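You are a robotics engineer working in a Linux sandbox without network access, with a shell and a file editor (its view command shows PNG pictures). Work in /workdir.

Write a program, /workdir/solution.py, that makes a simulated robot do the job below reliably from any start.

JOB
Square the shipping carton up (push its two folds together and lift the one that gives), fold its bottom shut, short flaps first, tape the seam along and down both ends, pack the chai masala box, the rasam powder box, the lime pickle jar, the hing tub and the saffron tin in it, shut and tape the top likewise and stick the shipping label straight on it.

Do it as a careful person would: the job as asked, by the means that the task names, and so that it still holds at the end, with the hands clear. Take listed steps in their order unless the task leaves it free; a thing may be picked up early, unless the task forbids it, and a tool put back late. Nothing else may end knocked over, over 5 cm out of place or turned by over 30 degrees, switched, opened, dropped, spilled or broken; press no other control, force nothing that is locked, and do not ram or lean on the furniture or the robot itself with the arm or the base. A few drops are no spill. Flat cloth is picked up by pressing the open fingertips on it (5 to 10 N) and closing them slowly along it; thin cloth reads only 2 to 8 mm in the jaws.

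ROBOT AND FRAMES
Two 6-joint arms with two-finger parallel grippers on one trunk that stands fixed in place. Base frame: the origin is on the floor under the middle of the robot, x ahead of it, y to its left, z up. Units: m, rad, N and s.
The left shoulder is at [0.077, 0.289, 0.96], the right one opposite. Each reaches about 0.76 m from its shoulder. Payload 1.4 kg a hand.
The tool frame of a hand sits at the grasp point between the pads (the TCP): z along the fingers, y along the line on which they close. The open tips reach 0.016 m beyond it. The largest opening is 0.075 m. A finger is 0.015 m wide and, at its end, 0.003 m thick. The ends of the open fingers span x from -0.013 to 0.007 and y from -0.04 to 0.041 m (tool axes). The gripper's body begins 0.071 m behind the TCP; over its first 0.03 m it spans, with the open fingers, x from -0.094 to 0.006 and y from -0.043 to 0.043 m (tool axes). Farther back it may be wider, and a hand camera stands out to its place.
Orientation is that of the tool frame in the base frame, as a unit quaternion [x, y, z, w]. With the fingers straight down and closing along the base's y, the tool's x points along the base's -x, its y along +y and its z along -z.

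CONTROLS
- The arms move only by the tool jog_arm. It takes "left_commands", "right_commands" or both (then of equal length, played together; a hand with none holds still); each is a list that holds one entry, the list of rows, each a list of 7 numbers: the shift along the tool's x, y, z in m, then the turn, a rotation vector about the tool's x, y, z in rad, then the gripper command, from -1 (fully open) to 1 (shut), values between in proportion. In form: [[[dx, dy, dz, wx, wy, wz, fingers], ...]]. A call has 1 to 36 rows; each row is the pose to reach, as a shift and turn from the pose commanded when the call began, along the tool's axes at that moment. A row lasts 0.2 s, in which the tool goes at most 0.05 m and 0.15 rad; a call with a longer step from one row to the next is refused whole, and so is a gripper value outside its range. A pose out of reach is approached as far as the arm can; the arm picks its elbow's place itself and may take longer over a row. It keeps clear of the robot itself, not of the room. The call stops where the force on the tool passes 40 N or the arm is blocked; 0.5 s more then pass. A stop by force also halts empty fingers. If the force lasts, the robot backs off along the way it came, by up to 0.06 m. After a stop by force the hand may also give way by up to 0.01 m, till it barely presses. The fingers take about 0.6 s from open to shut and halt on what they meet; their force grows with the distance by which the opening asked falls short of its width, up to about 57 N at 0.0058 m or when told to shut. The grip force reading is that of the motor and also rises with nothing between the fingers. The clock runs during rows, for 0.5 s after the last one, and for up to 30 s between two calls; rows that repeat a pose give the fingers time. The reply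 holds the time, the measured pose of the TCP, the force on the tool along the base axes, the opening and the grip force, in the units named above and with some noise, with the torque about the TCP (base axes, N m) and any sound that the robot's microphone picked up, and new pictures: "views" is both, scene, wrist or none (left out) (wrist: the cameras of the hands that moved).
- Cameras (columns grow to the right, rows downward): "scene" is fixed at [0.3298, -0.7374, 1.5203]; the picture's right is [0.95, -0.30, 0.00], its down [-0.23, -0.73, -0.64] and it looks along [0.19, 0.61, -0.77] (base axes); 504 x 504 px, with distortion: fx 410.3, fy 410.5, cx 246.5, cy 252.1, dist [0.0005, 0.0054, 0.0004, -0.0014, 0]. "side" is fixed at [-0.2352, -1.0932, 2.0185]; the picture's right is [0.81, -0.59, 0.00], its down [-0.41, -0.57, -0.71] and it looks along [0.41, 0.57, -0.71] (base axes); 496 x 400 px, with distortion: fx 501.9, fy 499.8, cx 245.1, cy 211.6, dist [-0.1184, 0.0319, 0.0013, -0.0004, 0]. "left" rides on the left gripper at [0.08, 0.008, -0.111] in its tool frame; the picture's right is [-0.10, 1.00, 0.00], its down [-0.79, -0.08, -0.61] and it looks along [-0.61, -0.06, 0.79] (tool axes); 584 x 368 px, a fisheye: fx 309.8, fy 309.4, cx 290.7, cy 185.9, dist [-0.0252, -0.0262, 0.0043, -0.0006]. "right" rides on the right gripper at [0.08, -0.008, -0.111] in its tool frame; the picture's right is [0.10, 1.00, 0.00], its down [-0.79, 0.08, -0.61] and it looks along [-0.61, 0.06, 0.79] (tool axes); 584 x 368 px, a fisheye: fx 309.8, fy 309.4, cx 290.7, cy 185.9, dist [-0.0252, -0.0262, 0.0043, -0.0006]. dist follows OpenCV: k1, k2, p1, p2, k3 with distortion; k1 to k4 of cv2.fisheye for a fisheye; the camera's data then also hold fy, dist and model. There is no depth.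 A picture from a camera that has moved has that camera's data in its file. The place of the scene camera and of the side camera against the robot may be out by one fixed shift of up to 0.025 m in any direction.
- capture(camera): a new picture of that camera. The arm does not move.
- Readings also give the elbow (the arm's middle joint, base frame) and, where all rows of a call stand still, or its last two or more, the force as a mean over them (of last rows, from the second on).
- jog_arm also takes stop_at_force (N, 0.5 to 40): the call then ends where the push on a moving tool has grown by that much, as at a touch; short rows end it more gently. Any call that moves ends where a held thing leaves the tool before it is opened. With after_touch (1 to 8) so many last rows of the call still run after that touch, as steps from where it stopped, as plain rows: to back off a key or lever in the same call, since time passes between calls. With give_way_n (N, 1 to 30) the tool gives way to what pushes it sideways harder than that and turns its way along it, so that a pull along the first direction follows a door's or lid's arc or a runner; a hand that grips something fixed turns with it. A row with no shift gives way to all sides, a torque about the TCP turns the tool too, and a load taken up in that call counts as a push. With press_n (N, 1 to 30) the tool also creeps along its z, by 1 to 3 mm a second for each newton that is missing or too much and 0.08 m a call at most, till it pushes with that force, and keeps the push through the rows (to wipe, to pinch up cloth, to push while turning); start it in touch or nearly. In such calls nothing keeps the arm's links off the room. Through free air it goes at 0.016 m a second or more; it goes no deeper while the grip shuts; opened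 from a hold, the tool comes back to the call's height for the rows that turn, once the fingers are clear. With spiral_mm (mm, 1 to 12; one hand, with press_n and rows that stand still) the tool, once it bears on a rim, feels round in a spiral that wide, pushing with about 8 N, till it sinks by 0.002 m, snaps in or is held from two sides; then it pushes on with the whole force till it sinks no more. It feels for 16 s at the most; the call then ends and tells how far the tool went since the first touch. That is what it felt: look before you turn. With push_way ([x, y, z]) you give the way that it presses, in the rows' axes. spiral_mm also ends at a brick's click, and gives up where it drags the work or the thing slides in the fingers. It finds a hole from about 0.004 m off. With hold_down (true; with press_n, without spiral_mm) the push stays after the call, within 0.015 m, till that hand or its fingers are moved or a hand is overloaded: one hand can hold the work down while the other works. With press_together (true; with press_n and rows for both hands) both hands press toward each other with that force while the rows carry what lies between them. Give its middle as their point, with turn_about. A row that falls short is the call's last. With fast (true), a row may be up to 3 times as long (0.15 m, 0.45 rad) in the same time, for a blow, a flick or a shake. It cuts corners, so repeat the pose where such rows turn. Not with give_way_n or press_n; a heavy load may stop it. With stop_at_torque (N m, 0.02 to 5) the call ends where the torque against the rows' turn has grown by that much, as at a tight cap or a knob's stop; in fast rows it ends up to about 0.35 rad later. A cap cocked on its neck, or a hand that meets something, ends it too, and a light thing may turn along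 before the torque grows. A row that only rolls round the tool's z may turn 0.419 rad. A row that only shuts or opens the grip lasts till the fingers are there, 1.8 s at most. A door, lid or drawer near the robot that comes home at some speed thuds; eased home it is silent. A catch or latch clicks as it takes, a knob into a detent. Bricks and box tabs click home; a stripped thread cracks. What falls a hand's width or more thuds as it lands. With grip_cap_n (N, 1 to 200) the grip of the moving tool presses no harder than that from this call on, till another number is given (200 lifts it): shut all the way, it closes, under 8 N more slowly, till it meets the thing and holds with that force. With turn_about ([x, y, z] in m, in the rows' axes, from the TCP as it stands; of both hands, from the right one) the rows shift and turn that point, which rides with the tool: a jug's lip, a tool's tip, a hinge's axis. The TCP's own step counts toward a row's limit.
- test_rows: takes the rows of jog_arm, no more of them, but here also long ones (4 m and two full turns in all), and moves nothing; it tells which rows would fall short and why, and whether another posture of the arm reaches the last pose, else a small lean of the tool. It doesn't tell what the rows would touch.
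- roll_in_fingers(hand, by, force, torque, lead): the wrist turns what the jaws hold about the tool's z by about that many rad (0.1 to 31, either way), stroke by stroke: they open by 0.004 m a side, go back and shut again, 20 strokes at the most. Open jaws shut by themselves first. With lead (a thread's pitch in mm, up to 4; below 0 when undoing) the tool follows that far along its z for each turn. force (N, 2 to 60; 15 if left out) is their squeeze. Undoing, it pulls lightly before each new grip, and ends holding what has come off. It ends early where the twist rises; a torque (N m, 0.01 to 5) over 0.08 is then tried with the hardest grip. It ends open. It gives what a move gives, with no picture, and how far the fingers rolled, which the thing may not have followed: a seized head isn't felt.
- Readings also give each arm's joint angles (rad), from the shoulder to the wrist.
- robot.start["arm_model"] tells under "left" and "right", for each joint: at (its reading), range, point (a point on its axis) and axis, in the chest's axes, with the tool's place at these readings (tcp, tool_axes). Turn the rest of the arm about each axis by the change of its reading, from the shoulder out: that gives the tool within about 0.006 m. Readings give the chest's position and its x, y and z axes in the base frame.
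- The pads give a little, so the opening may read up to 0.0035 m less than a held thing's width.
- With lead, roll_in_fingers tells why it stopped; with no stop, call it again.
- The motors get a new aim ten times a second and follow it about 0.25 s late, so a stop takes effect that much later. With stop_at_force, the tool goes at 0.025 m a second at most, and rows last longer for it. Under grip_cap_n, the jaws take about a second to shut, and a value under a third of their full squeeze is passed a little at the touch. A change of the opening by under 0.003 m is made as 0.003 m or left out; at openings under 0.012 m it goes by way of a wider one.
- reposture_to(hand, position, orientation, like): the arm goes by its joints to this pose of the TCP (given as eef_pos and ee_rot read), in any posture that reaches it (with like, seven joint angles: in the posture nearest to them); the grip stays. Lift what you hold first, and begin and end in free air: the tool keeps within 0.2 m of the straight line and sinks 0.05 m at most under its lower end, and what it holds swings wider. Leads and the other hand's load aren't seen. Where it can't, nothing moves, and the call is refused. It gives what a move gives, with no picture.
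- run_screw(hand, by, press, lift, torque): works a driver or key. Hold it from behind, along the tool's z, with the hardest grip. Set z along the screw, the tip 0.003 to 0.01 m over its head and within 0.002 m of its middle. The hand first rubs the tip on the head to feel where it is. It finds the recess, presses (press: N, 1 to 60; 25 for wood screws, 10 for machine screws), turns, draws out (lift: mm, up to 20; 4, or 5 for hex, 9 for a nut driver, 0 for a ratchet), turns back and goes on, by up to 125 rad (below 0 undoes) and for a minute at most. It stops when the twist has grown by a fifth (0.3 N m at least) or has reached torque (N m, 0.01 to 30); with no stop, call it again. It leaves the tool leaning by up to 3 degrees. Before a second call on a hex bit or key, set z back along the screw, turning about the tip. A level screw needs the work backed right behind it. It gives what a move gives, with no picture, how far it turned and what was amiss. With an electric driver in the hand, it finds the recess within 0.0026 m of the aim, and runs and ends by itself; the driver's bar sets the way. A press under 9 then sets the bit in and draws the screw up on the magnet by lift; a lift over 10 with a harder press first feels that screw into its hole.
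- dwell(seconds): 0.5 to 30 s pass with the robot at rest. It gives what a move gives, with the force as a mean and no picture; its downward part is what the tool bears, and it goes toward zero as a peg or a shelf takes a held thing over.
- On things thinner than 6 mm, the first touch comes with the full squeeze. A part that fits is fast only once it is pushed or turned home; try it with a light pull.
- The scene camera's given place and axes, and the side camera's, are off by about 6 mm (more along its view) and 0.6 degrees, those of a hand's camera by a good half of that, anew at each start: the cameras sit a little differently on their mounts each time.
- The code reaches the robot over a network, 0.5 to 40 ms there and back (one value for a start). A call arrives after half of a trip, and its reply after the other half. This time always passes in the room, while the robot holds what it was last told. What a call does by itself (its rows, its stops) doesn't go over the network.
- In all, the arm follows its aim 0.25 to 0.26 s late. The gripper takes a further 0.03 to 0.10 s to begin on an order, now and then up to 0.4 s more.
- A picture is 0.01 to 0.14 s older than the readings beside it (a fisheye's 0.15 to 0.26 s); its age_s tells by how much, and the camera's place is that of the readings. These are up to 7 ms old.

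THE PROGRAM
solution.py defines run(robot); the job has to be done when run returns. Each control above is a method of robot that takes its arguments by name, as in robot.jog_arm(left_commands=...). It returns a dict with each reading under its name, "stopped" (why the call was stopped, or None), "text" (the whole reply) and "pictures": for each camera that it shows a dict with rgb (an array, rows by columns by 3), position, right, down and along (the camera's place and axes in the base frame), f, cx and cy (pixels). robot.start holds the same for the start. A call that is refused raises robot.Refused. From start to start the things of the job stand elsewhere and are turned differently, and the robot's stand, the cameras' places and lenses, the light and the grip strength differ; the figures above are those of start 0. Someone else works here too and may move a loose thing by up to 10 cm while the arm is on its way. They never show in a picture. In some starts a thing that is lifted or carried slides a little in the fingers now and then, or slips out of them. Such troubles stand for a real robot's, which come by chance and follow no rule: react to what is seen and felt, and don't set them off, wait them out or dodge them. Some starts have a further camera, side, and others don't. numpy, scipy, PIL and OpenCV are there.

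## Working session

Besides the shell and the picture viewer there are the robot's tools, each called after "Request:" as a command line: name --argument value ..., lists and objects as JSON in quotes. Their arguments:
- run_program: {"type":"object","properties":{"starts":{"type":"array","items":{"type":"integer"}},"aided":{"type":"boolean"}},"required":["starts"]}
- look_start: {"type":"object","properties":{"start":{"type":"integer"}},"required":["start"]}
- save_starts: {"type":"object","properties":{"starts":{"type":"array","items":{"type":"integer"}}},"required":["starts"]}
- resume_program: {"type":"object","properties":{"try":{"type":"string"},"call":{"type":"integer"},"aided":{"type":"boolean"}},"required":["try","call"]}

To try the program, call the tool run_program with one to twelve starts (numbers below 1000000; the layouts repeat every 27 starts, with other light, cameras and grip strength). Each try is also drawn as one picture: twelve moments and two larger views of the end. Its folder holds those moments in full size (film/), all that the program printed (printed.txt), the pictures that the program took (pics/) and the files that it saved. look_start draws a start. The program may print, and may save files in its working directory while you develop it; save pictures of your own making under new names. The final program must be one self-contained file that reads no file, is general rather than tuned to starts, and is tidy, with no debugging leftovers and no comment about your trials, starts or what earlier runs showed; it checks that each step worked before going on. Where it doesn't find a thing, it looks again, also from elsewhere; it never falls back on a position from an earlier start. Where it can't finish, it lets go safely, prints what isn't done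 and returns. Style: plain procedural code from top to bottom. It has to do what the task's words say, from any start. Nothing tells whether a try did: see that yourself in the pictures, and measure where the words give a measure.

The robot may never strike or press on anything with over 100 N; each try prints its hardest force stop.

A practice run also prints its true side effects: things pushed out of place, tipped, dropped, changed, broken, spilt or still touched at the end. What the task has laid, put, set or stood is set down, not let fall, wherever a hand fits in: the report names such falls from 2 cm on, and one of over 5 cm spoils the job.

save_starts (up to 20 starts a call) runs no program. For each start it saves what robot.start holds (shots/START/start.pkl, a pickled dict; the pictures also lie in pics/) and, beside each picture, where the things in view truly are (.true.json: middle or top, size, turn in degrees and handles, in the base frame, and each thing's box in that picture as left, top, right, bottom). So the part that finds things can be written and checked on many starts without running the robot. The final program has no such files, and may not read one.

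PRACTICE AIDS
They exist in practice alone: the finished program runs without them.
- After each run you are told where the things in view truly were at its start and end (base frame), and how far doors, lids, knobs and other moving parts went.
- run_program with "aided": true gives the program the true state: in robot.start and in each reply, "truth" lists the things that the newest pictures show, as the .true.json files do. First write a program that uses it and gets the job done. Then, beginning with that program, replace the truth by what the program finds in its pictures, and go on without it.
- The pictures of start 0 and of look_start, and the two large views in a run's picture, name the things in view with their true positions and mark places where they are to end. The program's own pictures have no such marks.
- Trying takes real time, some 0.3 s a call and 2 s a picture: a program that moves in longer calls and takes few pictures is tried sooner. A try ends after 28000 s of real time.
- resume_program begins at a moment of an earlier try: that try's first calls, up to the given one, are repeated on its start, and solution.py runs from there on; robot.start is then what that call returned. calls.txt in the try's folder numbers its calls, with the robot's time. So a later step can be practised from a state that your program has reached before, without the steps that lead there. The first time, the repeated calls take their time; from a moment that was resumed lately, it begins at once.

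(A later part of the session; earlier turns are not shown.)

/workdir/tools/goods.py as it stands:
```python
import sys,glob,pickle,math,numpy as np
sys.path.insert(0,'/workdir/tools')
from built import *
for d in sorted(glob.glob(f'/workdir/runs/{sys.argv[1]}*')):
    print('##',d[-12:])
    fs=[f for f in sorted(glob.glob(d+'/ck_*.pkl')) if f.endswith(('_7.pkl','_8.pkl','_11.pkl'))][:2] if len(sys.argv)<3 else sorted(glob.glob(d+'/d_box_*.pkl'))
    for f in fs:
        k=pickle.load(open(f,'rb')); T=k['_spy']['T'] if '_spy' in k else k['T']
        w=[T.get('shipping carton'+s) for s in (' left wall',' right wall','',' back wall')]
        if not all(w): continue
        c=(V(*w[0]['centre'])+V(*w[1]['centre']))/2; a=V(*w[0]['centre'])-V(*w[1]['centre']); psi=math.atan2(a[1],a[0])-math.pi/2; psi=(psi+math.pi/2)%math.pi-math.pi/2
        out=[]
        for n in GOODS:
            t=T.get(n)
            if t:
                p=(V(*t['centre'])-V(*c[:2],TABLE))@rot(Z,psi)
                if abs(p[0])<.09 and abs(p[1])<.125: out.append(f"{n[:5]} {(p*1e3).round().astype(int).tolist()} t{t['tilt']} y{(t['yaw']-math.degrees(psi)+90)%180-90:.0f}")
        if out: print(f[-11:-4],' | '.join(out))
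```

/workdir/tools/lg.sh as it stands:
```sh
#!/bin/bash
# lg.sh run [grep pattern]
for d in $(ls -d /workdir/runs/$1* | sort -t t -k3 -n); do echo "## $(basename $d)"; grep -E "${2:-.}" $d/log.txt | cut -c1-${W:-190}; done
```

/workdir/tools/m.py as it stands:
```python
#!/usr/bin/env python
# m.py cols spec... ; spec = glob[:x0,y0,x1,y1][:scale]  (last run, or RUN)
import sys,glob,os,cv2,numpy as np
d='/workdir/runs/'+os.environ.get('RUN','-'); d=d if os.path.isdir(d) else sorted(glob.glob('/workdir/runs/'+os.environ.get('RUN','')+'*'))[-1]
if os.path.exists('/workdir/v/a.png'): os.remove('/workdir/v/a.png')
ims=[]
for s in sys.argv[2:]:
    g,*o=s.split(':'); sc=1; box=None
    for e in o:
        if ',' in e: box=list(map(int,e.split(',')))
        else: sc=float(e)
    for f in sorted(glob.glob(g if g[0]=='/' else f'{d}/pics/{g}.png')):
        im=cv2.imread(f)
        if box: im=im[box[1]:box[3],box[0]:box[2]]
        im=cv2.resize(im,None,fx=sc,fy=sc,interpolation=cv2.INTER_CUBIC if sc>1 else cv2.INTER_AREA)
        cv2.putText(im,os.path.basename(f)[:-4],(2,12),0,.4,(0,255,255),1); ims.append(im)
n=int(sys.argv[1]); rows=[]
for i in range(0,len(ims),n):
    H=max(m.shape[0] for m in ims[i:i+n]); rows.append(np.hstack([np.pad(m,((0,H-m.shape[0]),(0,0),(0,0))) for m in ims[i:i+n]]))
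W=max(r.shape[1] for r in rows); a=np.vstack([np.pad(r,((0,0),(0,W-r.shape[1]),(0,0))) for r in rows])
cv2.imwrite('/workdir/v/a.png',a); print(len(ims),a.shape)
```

```bash
cd /workdir; W=200 tools/lg.sh 127 'TROUBLE|CRASH|stopped|thud|refused|route|laid|gone|leant|eased|label (vuz)' | grep -v "row 6"; python3 tools/goods.py 127 | grep ck_7
```

```text
## 127_start142
[139 249s]    !! eased right 10 [ 0.464 -0.285  1.006]
[249 452s]    laid True -++     ++++++++++++++++++++++++++++++-    ++++++++++++++++++++++
[548 947s]    laid True +++++++++++++++++++++++++++++++++++++++ +++++++++++++++++++++++++
[602 1035s]      label vuz [39. -4. 53.] turn 0 tilt 0
## 127_start145
[70 113s]    gone lime pickle jar
[138 244s]    !! eased right 9 [ 0.438 -0.286  1.006]
[241 437s]    laid False -+++++++++++++++++++++----------------- ++++++++++++++-----------
[308 539s]    laid True -+++++ +++++++++++++++++++++++++++++++- ++ ++++++++++++++++++++++
[582 989s]    laid True +++++  ++++++++++++++++++++++++++++++++ ++ ++++++++++++++++++++++
[635 1074s]      label vuz [45. -8. 53.] turn -1 tilt 0
[647 1090s]    >> stopped in row 5 (right hand): the held thing left the tool; the commanded pose is now the measured one [-0.3, 0.5, -0.7] [-0.7, 5.8, -1.1]
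## 127_start146
[114 178s]    >> stopped in row 8 (right hand): the force on the tool passed its limit at 40 N (the readings are from after the stop); the commande [0.5, 0.8, 0.7] [0.6, -0.6, 3.1]
[156 259s]    !! eased right 11 [ 0.464 -0.288  1.005]
[221 385s]    >> heard: thud | stopped in row 13 (right hand): the held thing left the tool; the commanded pose is now the measured one [-0.3, 0.7, 1.1] [1.4, 0.4, 0.5]
[328 542s]    laid True        +++++++++++++++++++++++++++++++-    ++++++++++++++++++++++
[390 686s]    !! eased left 16 [ 0.509 -0.043  0.809]
[391 695s]    !! eased left 9 [ 0.507 -0.057  0.809]
[392 696s]    !! eased left 9 [ 0.495 -0.057  0.809]
[443 784s]    gone lime pickle jar
[654 1138s]    laid True ++  +- +++++++++++++++++++++++++++++++   + ++++++++++++++++++++++
[709 1224s]      label vuz [41. -2. 53.] turn -4 tilt 0
## 127_start147
[137 250s]    !! eased right 11 [ 0.461 -0.289  1.005]
[188 357s]    >> heard: thud | stopped in row 34 (right hand): the held thing left the tool; the commanded pose is now the measured one [-1.6, 0.5, 3.8] [-0.1, 0.3, 0.7]
[332 581s]    laid True -+         +++++++++++++++++++++++++++-       +++++++++++++++++++
[616 1086s]    laid True +++++++++++++++++++++++++++++++++++++++ +++++++++++++++++++++++++
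[669 1176s]      label vuz [47.  3. 53.] turn 1 tilt 0
42/ck_7 hing  [-33, -88, 38] t0 y-61 | saffr [26, -85, 25] t0 y-78 | lime  [-6, -19, 41] t5 y52 | chai  [28, 80, 45] t0 y-89 | rasam [-30, 79, 45] t0 y-89
45/ck_7 hing  [-24, -83, 38] t0 y-21 | saffr [29, -85, 25] t0 y-12 | lime  [-1, -22, 41] t5 y-78 | chai  [28, 79, 45] t0 y89 | rasam [-26, 72, 45] t0 y-90
46/ck_7 hing  [-30, -83, 38] t0 y-52 | saffr [22, -79, 25] t0 y55 | lime  [2, -21, 41] t6 y35 | chai  [29, 83, 45] t0 y78 | rasam [-30, 80, 45] t0 y-86
47/ck_7 hing  [-29, -86, 38] t0 y24 | saffr [24, -88, 25] t0 y-6 | lime  [-9, -20, 41] t5 y-22 | chai  [30, 84, 45] t0 y90 | rasam [-32, 81, 45] t0 y-87
```

```bash
cd /workdir; tools/m.py 4 '/workdir/runs/127_start*/film/11_*.png:90,150,504,504:1'
```

```text
4 (250, 1656, 3)
```

View /workdir/v/a.png

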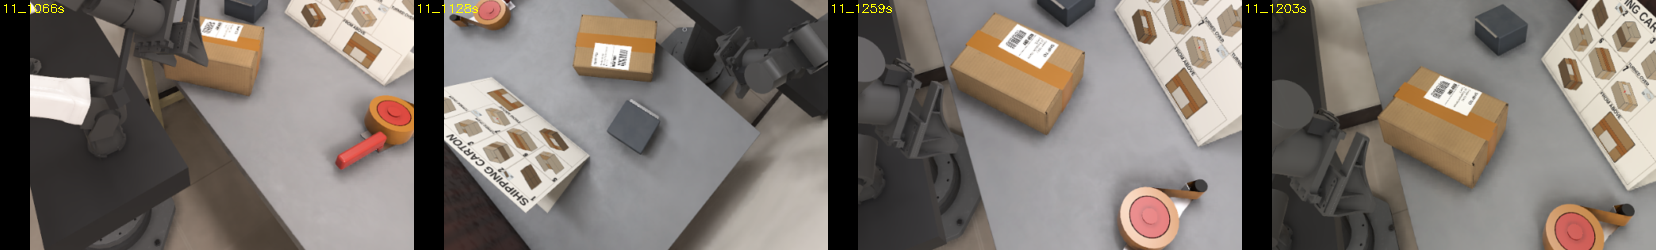

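```bash
cd /workdir; ls src bak | head -80; wc -l src/*
```

```text
bak:
final_122.py
src_093
src_095
src_098
src_100
src_101
src_103
src_104
src_112
src_119
src_122
src_124
src_127

src:
__pycache__
calib.py
carton.py
erect.py
fold.py
geo.py
handling.py
harness.py
head.txt
job.py
motion.py
pack.py
scene.py
seal.py
space.py
things.py
vision.py
      0 src/__pycache__
     83 src/calib.py
    160 src/carton.py
    243 src/erect.py
    175 src/fold.py
    116 src/geo.py
    415 src/handling.py
     97 src/harness.py
      9 src/head.txt
     97 src/job.py
    341 src/motion.py
    163 src/pack.py
     80 src/scene.py
    257 src/seal.py
    139 src/space.py
    287 src/things.py
    230 src/vision.py
   2892 total
```

```bash
cd /workdir; cat src/erect.py
```

```text
from handling import *

# ---- Squaring the carton up ----

# How far the fingertips reach past an edge on which the hand's body rests.
REST = 0.084


def edge_pose(h, x, half, off, inward, along, gap=0.0, up=0.0, squeeze=0.0):
    """Shut fingertips on the table with their flat side against the left or right edge of the flat carton at x."""
    A, s = rot(Z, x[2]), SIDE[h]
    up += math.sin(deg(along)) * (0.005 if along > 0 else -0.011)
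    R = A @ rot(Y, -deg(along)) @ lean(-90 * s, inward, -90 * s)
    return (*tip(placed(x, V(off, s * (half + 0.003 + gap), up)), R), 1.0, -s * squeeze * A @ Y)


def drag_plan(x, goal):
    """A way to slide the flat carton toward a goal between two fingertips: by its folds, or by its ends while it lies crosswise.

    Returns the poses as a function of the share of the way, and where the carton then lies."""
    quarter = math.copysign(math.pi / 2, x[2]) if abs(x[2]) > deg(55) else 0.0
    half, start, end = 0.134 if quarter else 0.205, V(x[0], x[1], x[2] - quarter), V(*goal, -quarter / 2)
    leans = [V(inward, along) for inward in (12, 2, 22, -10) for along in (10, 20, 0, 30, -10, 40, -20, -30)]

    def ease(h, k, off, angles):
        return merit(h, [edge_pose(h, start + (end - start) * k, half, off, *angles, gap) for gap in (0, 0.02)], ('table', 'carton'), GOODS, 0.0)
    best = (-1, None, None)
    for off in (0, -0.05, 0.05, -0.1, 0.1):
        ends = {h: [max(leans, key=lambda a: ease(h, k, off, a)) for k in (0, 1)] for h in HANDS}
        worst = min(ease(h, k, off, a + (b - a) * k) for h, (a, b) in ends.items() for k in (0, 0.25, 0.5, 0.75, 1))
        if worst > best[0] + 0.003:
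            best = (worst, off, ends)
    worst, off, ends = best
    log('   drag', x.round(3), round(worst, 3), off, ends)  # dev

    def poses(k, **kw):
        return {h: edge_pose(h, start + (end - start) * k, half, off, *(a + (b - a) * k), **kw) for h, (a, b) in ends.items()}
    return poses, end + V(0, 0, quarter)


def flat_outline(x):
    return placed(x, [(a, b, 0.02) for a in np.linspace(-0.136, 0.136, 9) for b in np.linspace(-0.205, 0.205, 13)])


def room_for(poses, points):
    """Balls that cover the left arm in some poses, and some points."""
    return np.vstack([np.column_stack([points, np.full(len(points), 0.015)])] + [np.column_stack(balls('left', reach('left', *e[:2]), 0.0)) for e in poses])


def clear_away(zone):
    """Sets aside the goods that are in or near some balls, or in those that were cleared before."""
    G.needed = np.vstack([G.needed, zone])
    for _ in range(8):
        near = [name for name in GOODS if in_the_way(G.at[name], G.goods[name][2], 0.008)]
        if not near:
            return
        log('   in the way', near)  # dev
        if not any(park(name) for name in near + sorted(GOODS.keys() - near, key=lambda name: G.at[name][1])):
            break
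    raise Trouble('the goods could not be cleared away')


def make_good(poses):
    """Two hands that slide a thing between them fall short of their poses; aims farther till they are there."""
    more = dict.fromkeys(HANDS, 0.0)
    across = unit(poses['left'][0] - poses['right'][0])
    for _ in range(3):
        short = {h: (poses[h][0] + poses[h][1] @ G.point[h] - fingertip(h)) * (1, 1, 0) for h in HANDS}
        apart = across * (across @ (short['left'] - short['right'])) / 2
        short = {h: short[h] - SIDE[h] * apart for h in HANDS}
        log('   short of', *((short[h] * 1000).round() for h in HANDS))  # dev
        if max(map(np.linalg.norm, short.values())) < 0.006:
            return
        more = {h: np.clip(more[h] + short[h], -0.03, 0.03) for h in HANDS}
        together([{h: (poses[h][0] + more[h], *poses[h][1:]) for h in HANDS}] * 2, step=0.008)


def align(x):
    """Slides the flat carton to where it is opened; returns its place."""
    for attempt in range(6):
        recheck(GOODS)
        x[2] = (x[2] + math.pi) % (2 * math.pi) - math.pi
        if np.abs(x[:2] - G.bench).max() < 0.015 + 0.003 * attempt and abs(x[2]) < deg(4 + attempt):
            return x
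        poses, end = drag_plan(x, G.bench)
        clear_away(room_for([poses(k, gap=gap)['left'] for k, gap in ((0, 0.02), (0, 0), (0.5, 0), (1, 0))], np.vstack([flat_outline(x + (end - x) * k) for k in (0.25, 0.5, 1)])))
        travel(poses(0, gap=0.02, up=0.03), grip=1.0)
        up = 0.003 - 0.001 * attempt
        together([poses(0, gap=0.014, up=0.012)], step=0.012)
        together([poses(0, gap=0.012, up=up)], step=0.003)
        settle(*HANDS)
        together([poses(0, up=up, squeeze=squeeze) for squeeze in (0, 2, 4)], step=0.006)
        together([poses(k, up=up, squeeze=4) for k in (0.5, 1, 1)], step=0.012, turn=0.06)
        make_good(poses(1, up=up, squeeze=4))
        together([poses(1, up=up), poses(1, gap=0.012, up=0.005), poses(1, gap=0.015, up=0.04)], step=0.012)
        G.blocks['carton'] = block((*end[:2], TABLE + 0.007), end[2], (0.272, 0.41, 0.014))
        x = see_flat(end)
    raise Trouble('the flat carton could not be slid into place')


def fold_poses(x, along):
    """Poses of both hands on the folds of the carton at x as a function of the walls' angle.

    The right fingertips reach past their fold; at REST the hand's body bears on the top."""
    A = rot(Z, x[2])

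    def poses(angle, squeeze=0.0, down=0.0, press=0.0, past=0.003, gap=0.0, up=0.0):
        left = V(0, 0.205, 0.004)
        right = V(0, 0.205 - LONG - WIDE * math.cos(deg(angle)), 0.004 + WIDE * math.sin(deg(angle)))
        push, share = A @ unit(right - left) * squeeze, np.interp(angle, (55, 90), (0, 1))
        tilt = max(8, angle - 100)
        L = A @ rot(Y, -deg(along + (30 - along) * share)) @ lean(-90, 15 + 18 * share, -90)
        R = A @ rot(Y, -deg(5)) @ lean(90, -tilt, 90)
        past = min(past, REST - 0.021 * math.tan(deg(tilt)))
        return {'left': (*tip(placed(x, left + V(0, 0.003 + gap, up - 0.004)), L), 1.0, push - Z * down),
                'right': (placed(x, right + V(0, -gap, up)) - R @ V(0, 0.002 + min(past / 4, 0.02), 0.016 - past), R, 1.0, -push - Z * press)}
    return poses


def opening(x):
    """The left hand's lean along the fold that suits it best for opening the carton at x, and the room that the opening needs."""
    def some(along):
        return [fold_poses(x, along)(angle, gap=0.015)['left'] for angle in (0, 70, 90)]
    along = max((12, 18, 24, 30, 36), key=lambda along: merit('left', some(along)[:1], ('table', 'carton'), GOODS, 0.0))
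    leaning = placed(x, [(a, 0.2 + up, up) for a in np.linspace(-0.136, 0.136, 9) for up in (0.03, 0.06, 0.09)])
    return along, room_for(some(along), np.vstack([flat_outline(x), leaning]))


def crack(poses, force):
    """Pushes the two folds together and lifts the right one; returns whether it gave, else the carton is laid down again."""
    def apart():
        return np.linalg.norm(fingertip('left') - fingertip('right'))
    travel(poses(0, gap=0.015, up=0.04), grip=1.0)
    together([poses(0, gap=0.012, up=0.008)], step=0.012)
    settle(*HANDS)
    together([poses(0, gap=0.01)], step=0.002)
    together([poses(0, 0, 3, gap=0.008)] + [poses(0, squeeze, 5) for squeeze in (0, 3, 5, 8, 8)], step=0.005)
    steps = [poses(0, squeeze, 6) for squeeze in (8, *np.linspace(10, force, 8), *np.linspace(force, 14, 4))]
    for s in steps:
        s['right'] = (s['right'][0] + Z * 0.034, *s['right'][1:3], s['right'][3] - Z)
    together(steps, step=0.006)
    log('   crack', force, round(apart(), 3), *((fingertip(h)[2] - TABLE).round(3) for h in HANDS))  # dev
    if apart() > 0.37 and fingertip('right')[2] > TABLE + 0.02:
        steps = [poses(*e) for e in ((20, 12, 5), (30, 11, 5), (45, 9, 4, 0, 0.006), (60, 6, 4, 0, 0.01))]
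        together(steps, step=0.012)
        log('   60', round(apart(), 3))  # dev
        if apart() < 0.388:
            return True
        together(steps[-2::-1] + [poses(3, 8, 5), poses(0)], step=0.012)
    together([poses(0, gap=0.01, up=0.03), poses(0, gap=0.015, up=0.06)])
    return False


def bend_open(x, along):
    """Raises the walls; then the right hand alone bends them well past square, since they spring back."""
    x = x + np.clip(lag('left')[1], -0.02, 0.02) * Y
    poses = fold_poses(x, along)
    together([poses(*e) for e in ((75, 4, 4, 0, 0.014), (90, 3, 3, 0, 0.018), (94, 3, 3, 0, 0.02))], step=0.012)
    log('   94', *((lag(h) * 1000).round() for h in HANDS))  # dev
    together([poses(97, 2, 2, 2, REST)] + [poses(99, 2, 2, 7, REST)] * 3, step=0.012)
    log('   99', *((lag(h) * 1000).round() for h in HANDS))  # dev
    go({'left': [poses(99)['left'], poses(99, gap=0.008, up=0.04)['left']]}, step=0.015)
    note_lying(V(*placed(x, V(0, 0.095, 0))[:2], x[2], 0))
    travel({'left': LOOKOUT['left']}, grip=-1.0)
    go({'right': [poses(angle, 1, 0, press, REST)['right'] for angle, press in ((110, 6), (120, 5), (130, 5), (137, 6), (137, 8), (137, 8))]}, step=0.012)
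    log('   138', (lag('right') * 1000).round())  # dev
    go({'right': [poses(angle, 0, 0, press, REST)['right'] for angle, press in ((130, 3), (115, 2), (100, 1), (85, 0))]}, step=0.015)
    go({'right': [poses(85, past=REST, gap=0.03, up=0.02)['right'], poses(85, gap=0.06, up=0.02)['right']]}, step=0.02)


def note_lying(x):
    G.lying = x
    G.blocks['carton'] = block((*x[:2], TABLE + WIDE / 2 * math.cos(x[3])), x[2], (0.272, LONG - WIDE * math.sin(x[3]), WIDE * math.cos(x[3]) + 0.004))


def square_up():
    """Opens the flat carton to a tube that lies on a long wall."""
    x = see_flat(G.flat)
    for attempt in range(4):
        x = align(x)
        along, zone = opening(x)
        clear_away(zone)
        if crack(fold_poses(x, along), 29 + 2 * attempt):
            bend_open(x, along)
        guess = V(*placed(x, V(0, 0.075, 0))[:2], x[2], deg(-12))
        note_lying(guess)
        seen, sure = see_lying(guess)
        note_lying(seen)
        if sure > 0.9 and deg(-35) < seen[3] < deg(20):
            return
        x = see_flat(x)
    raise Trouble('the carton would not open')


def pinched(h):
    """Whether a hand's shut fingers hold card or paper."""
    return G.r[h + '_width'] > 0.0012 or G.r[h + '_grasp_force'] > 1.12 * G.empty[h]


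def raise_poses(x, goal):
    """The right hand's poses for standing the lying carton on its top flaps: it takes the upper bottom flap and draws the far edge toward a goal."""
    pivot, high = placed(x[:3], V(0.133, WIDE / 2 * math.sin(x[3]), 0.005)), WIDE * math.cos(x[3]) - 0.002

    def at(k, tilt, wrist, bend=None, lower=0.0, off=0.0, grip=1.0):
        A = rot(Z, x[2] * (1 - k))
        hinge = pivot + (goal - pivot) * k + A @ rot(Y, deg(tilt)) @ V(-0.183, 0, high) - Z * lower
        B, F = A @ rot(Y, deg(90 - wrist)), A @ rot(Y, deg(90 - wrist if bend is None else bend))
        return tip(hinge - F @ X * FLAP + (B @ V(0.028, 0, off) if grip > 0.65 else (B + F) @ X * 0.014), B @ rot(Z, deg(-10)) @ lean(0, 90, -90), grip)
    p, R, _ = at(0, 0, 55, 0, 0, 0.012)
    reach = [(p - rot(Z, x[2]) @ X * 0.06, R, -1.0), (p, R, -1.0)]
    pinch = [(*at(0, 0, 55, 21, 0, 0.01)[:2], 0.2), at(0, 0, 55, grip=0.7)] + [at(0, 0, 55)] * 3
    drag = [at(k, tilt, 55 - 10 * k, None, 0.004 * k) for k, tilt in ((0.1, 4), (0.3, 12), (0.5, 21), (0.75, 32), (1, 42))]
    over = [at(1, tilt, 45 - 17 * (tilt - 42) / 48, tilt + 2, 0.008, 0, grip) for tilt, grip in ((48, 0.6), (55, 0.4), (62, 0.2), (70, 0), (80, -0.2), (88, -0.4))]
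    p, R, _ = over[-1]
    return reach, pinch, drag, over + [(p + V(-0.01, 0, 0.025), R, -0.8), (p + V(-0.03, 0, 0.05), R, -0.8)]


def stand_up():
    """Stands the lying carton up, bottom flaps on top."""
    for _ in range(3):
        goal = V(max(0.335, G.table[0] + 0.012), G.work[1] - 0.055, TABLE)
        reach, pinch, drag, over = raise_poses(G.lying, goal)
        travel({'right': reach[0]}, grip=-1.0)
        go({'right': reach[1:]}, step=0.02)
        if not go({'right': pinch}, step=0.008):
            go({'right': pinch[-3:]}, step=0.008)
        log('   pinch', G.r['right_width'], G.r['right_grasp_force'])  # dev
        if pinched('right'):
            go({'right': drag}, step=0.015)
            go({'right': over}, step=0.012)
            set_box(c=V(goal[0] + 0.135, goal[1] + 0.03), psi=0.0, skew=deg(-20), legs=True, left=0, right=0, far=-5, near=0)
            see_box(*HANDS, free=('skew',))
            if G.box.sure > 0.9:
                return
            for name in panels(G.box.c, 0, 0, G.box.flaps, True):
                del G.blocks[name]
        else:
            go({'right': reach[::-1]}, step=0.02)
        x, sure = see_lying(G.lying)
        note_lying(x)
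        if sure < 0.85:
            break
    raise Trouble('the carton could not be stood up')
```

```bash
cd /workdir; sed -n 1,200p runs/127_start146/log.txt | cut -c1-200 | grep -n -B25 -A12 "stopped" | head -120
```

```text
33-[37 71s]    gripped gun 0.0217 51
34-[38 73s]    lifted gun 0.0217
35-[38 73s]    to [ 0.43 -0.65  0.52] 0.02
36-[45 81s]      err gun [-3. -9.] -6 tilt 0
37-[45 81s]    in the way ['chai masala box', 'rasam powder box']
38-[49 84s]    found chai masala box [ 0.2986  0.0306  2.5854 -0.0018] 0.97 0.6
39-[49 84s]      err chai masala box [ 1. -3.] -2 tilt 0
40-[54 91s]    gripped chai masala box 0.0333 0.034
41-[63 102s]    put chai masala box 0.0333 [-1.  0.  2.] 0
42-[65 104s]      err chai masala box [ 3. -1.] 0 tilt 0
43-[65 104s]    in the way ['rasam powder box']
44-[71 108s]    found rasam powder box [0.4701 0.0353 1.5839 0.0007] 0.96 0.81
45-[71 108s]      err rasam powder box [ 2. -3.] 0 tilt 0
46-[76 115s]    gripped rasam powder box 0.0546 0.056
47-[83 124s]    put rasam powder box 0.0546 [ 1. -1. 10.] 0
48-[85 126s]      err rasam powder box [-1.  0.] 0 tilt 0
49-[85 126s] == ckpt 1 call 85 00:22:50 cpu 13
50-[85 126s] == 1 squaring the carton up
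51-[91 136s]    flat [ 0.433 -0.254] -13 0.98/1.00 err [-2.  0.] 0
52-[91 136s]    drag [ 0.433 -0.254 -0.221] 0.025 -0.05 {'left': [array([12., 20.]), array([12., 10.])], 'right': [array([12., 10.]), array([ 2., 30.])]}
53-[98 149s]    short of [-4. -3.  0.] [ 4. -3. -0.]
54-[104 155s]    flat [ 0.446 -0.319] -1 0.98/0.99 err [-2. -3.] 1
55-[111 170s]    crack 29 0.397 0.002 0.042
56-[112 174s]    60 0.358
57-[113 176s]    94 [-2.  0.  3.] [-1.  1.  8.]
58:[114 178s]    >> stopped in row 8 (right hand): the force on the tool passed its limit at 40 N (the readings are from after the stop); the commande [0.5, 0.8, 0.7] [0.6, -0.6, 3.1]
59-[117 181s]    99 [2. 5. 3.] [-4. -5.  3.]
60-[120 187s]    138 [1. 0. 2.]
61-[127 196s]    lying [ 0.445 -0.238] [ -3. -14.] 1.00/0.99 err [-1. -0.] |  [0.446, -0.215, 0.742] yaw -93 tilt 0
62-[127 196s] == ckpt 2 call 127 00:23:59 cpu 16
63-[127 196s] == 2 standing it up
64:[130 203s]    >> stopped in row 6 (right hand): the held thing left the tool; the commanded pose is now the measured one [-0.2, -0.3, -0.5] [-0.9, -0.5, -0.2]
65-[132 205s]    pinch 0.0032 51.2
66-[139 220s]    box [ 0.505 -0.17 ] -2 skew=-22 0.99/0.97 err [-0.  0.] 0 | backB=-6 leftW=68
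67-[139 220s] == ckpt 3 call 139 00:24:28 cpu 17
68-[139 220s] == 3 folding its bottom shut
69-[141 228s]    pinch right 0.0028 50.6 [ 1. -0.  2.]
70-[148 240s]    box [ 0.427 -0.144] 4 skew=-6 right=23 1.00/0.98 err [-1.  1.] 0 | backB=-6 leftW=85 rightB=26
71-[150 247s]    pinch left 0.0024 50.9 [ 1.  1. -1.]
72-[156 259s]    box [ 0.448 -0.138] 4 skew=-4 left=25 1.00/0.98 err [-2.  2.] 0 | backB=-6 leftB=24 leftW=86 rightB=26
73-[156 259s]    !! eased right 11 [ 0.464 -0.288  1.005]
74-[159 269s]    short [4. 1. 6.] [ 2. -3.  3.]
75-[163 278s]    bar [-1. -1. -1.]
76-[164 280s]    bridge [-0. -1. -4.]
77-[168 283s]    box [ 0.452 -0.138] 3 1.00/0.97 err [-0.  2.] -1 | backB=-6 leftB=91 rightB=96
78-[170 290s]    pinch far 0.0028 51.2 [2. 1. 5.]
79-[171 293s]    far 40 [-4. -2. -2.]
80-[176 298s]    box [ 0.447 -0.138] 2 0.99/0.98 err [-3. -2.] -1 | backB=64 leftB=88 rightB=89
81-[182 306s]    far shut [-4. -1. -6.]
82-[187 311s]    box [ 0.448 -0.137] 2 0.99/0.97 err [-1. -1.] -1 | 
83-[189 318s]    pinch near 0.0028 51.1 [-1. -1.  1.]
84-[193 332s]    held [-16.  -3.   2.]
85-[198 340s]    box [ 0.45  -0.136] 2 0.99/0.98 err [-2.  1.] 0 | frontB=82
86-[198 340s] == ckpt 4 call 198 00:26:41 cpu 20
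87-[198 340s] == 4 taping the bottom
88-[205 352s]    found gun [ 0.434 -0.641  0.631] 0.99 0.76
89-[205 352s]      err gun [ 1. -0.] 0 tilt 0
90-[209 357s]    gripped gun 0.0217 50.7
91-[210 359s]    lifted gun 0.0217
92-[212 366s]      gun tack true-model vuz [ 3.  0. -1.] tilt 93 90 roller [  -1. -100.   50.]
93-[213 369s]    >> heard: rip, rip
94-[213 369s]      gun tack pressed true-model vuz [ 4.  1. -1.] tilt 93 90 roller [ -1. -76.  14.]
95-[214 372s]    >> heard: rip, rip
96-[215 375s]    >> heard: snap
97-[220 380s]    box [ 0.451 -0.135] 1 far=91 near=86 1.00/0.98 err [-2.  2.] -1 | 
98:[221 385s]    >> heard: thud | stopped in row 13 (right hand): the held thing left the tool; the commanded pose is now the measured one [-0.3, 0.7, 1.1] [1.4, 0.4, 0.5]
99-[229 393s]    box [ 0.449 -0.129] 1 1.00/0.98 err [-2.  4.] 0 | 
100-[234 395s]    hunt 368 22.7 [ 0.51 -0.53  1.22  0.01  0.21  0.  ]
101-[234 395s]    hunt 368 20.0 [ 0.51 -0.53  1.22  0.02  0.42  1.05]
102-[234 395s]    found gun [ 0.522 -0.528  1.354 -0.002  0.031  0.044] 0.93 0.8
103-[234 395s]    found gun [ 0.521 -0.528  1.367] 0.93 0.75
104-[234 395s]    gun way 0.025 [-0.5  -0.22 -0.84] [ 0.   -0.97  0.26]
105-[240 404s]    found gun [ 0.525 -0.525  1.336] 0.86 0.6
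106-[240 404s]      err gun [1. 3.] 0 tilt 0
107-[244 410s]    gripped gun 0.0217 50.7
108-[245 412s]    lifted gun 0.0217
109-[245 412s]    to [ 0.45 -0.56  1.22  0.    0.    0.  ] 0.025
110-[252 420s]      err gun [2. 3.] 0 tilt 0
```

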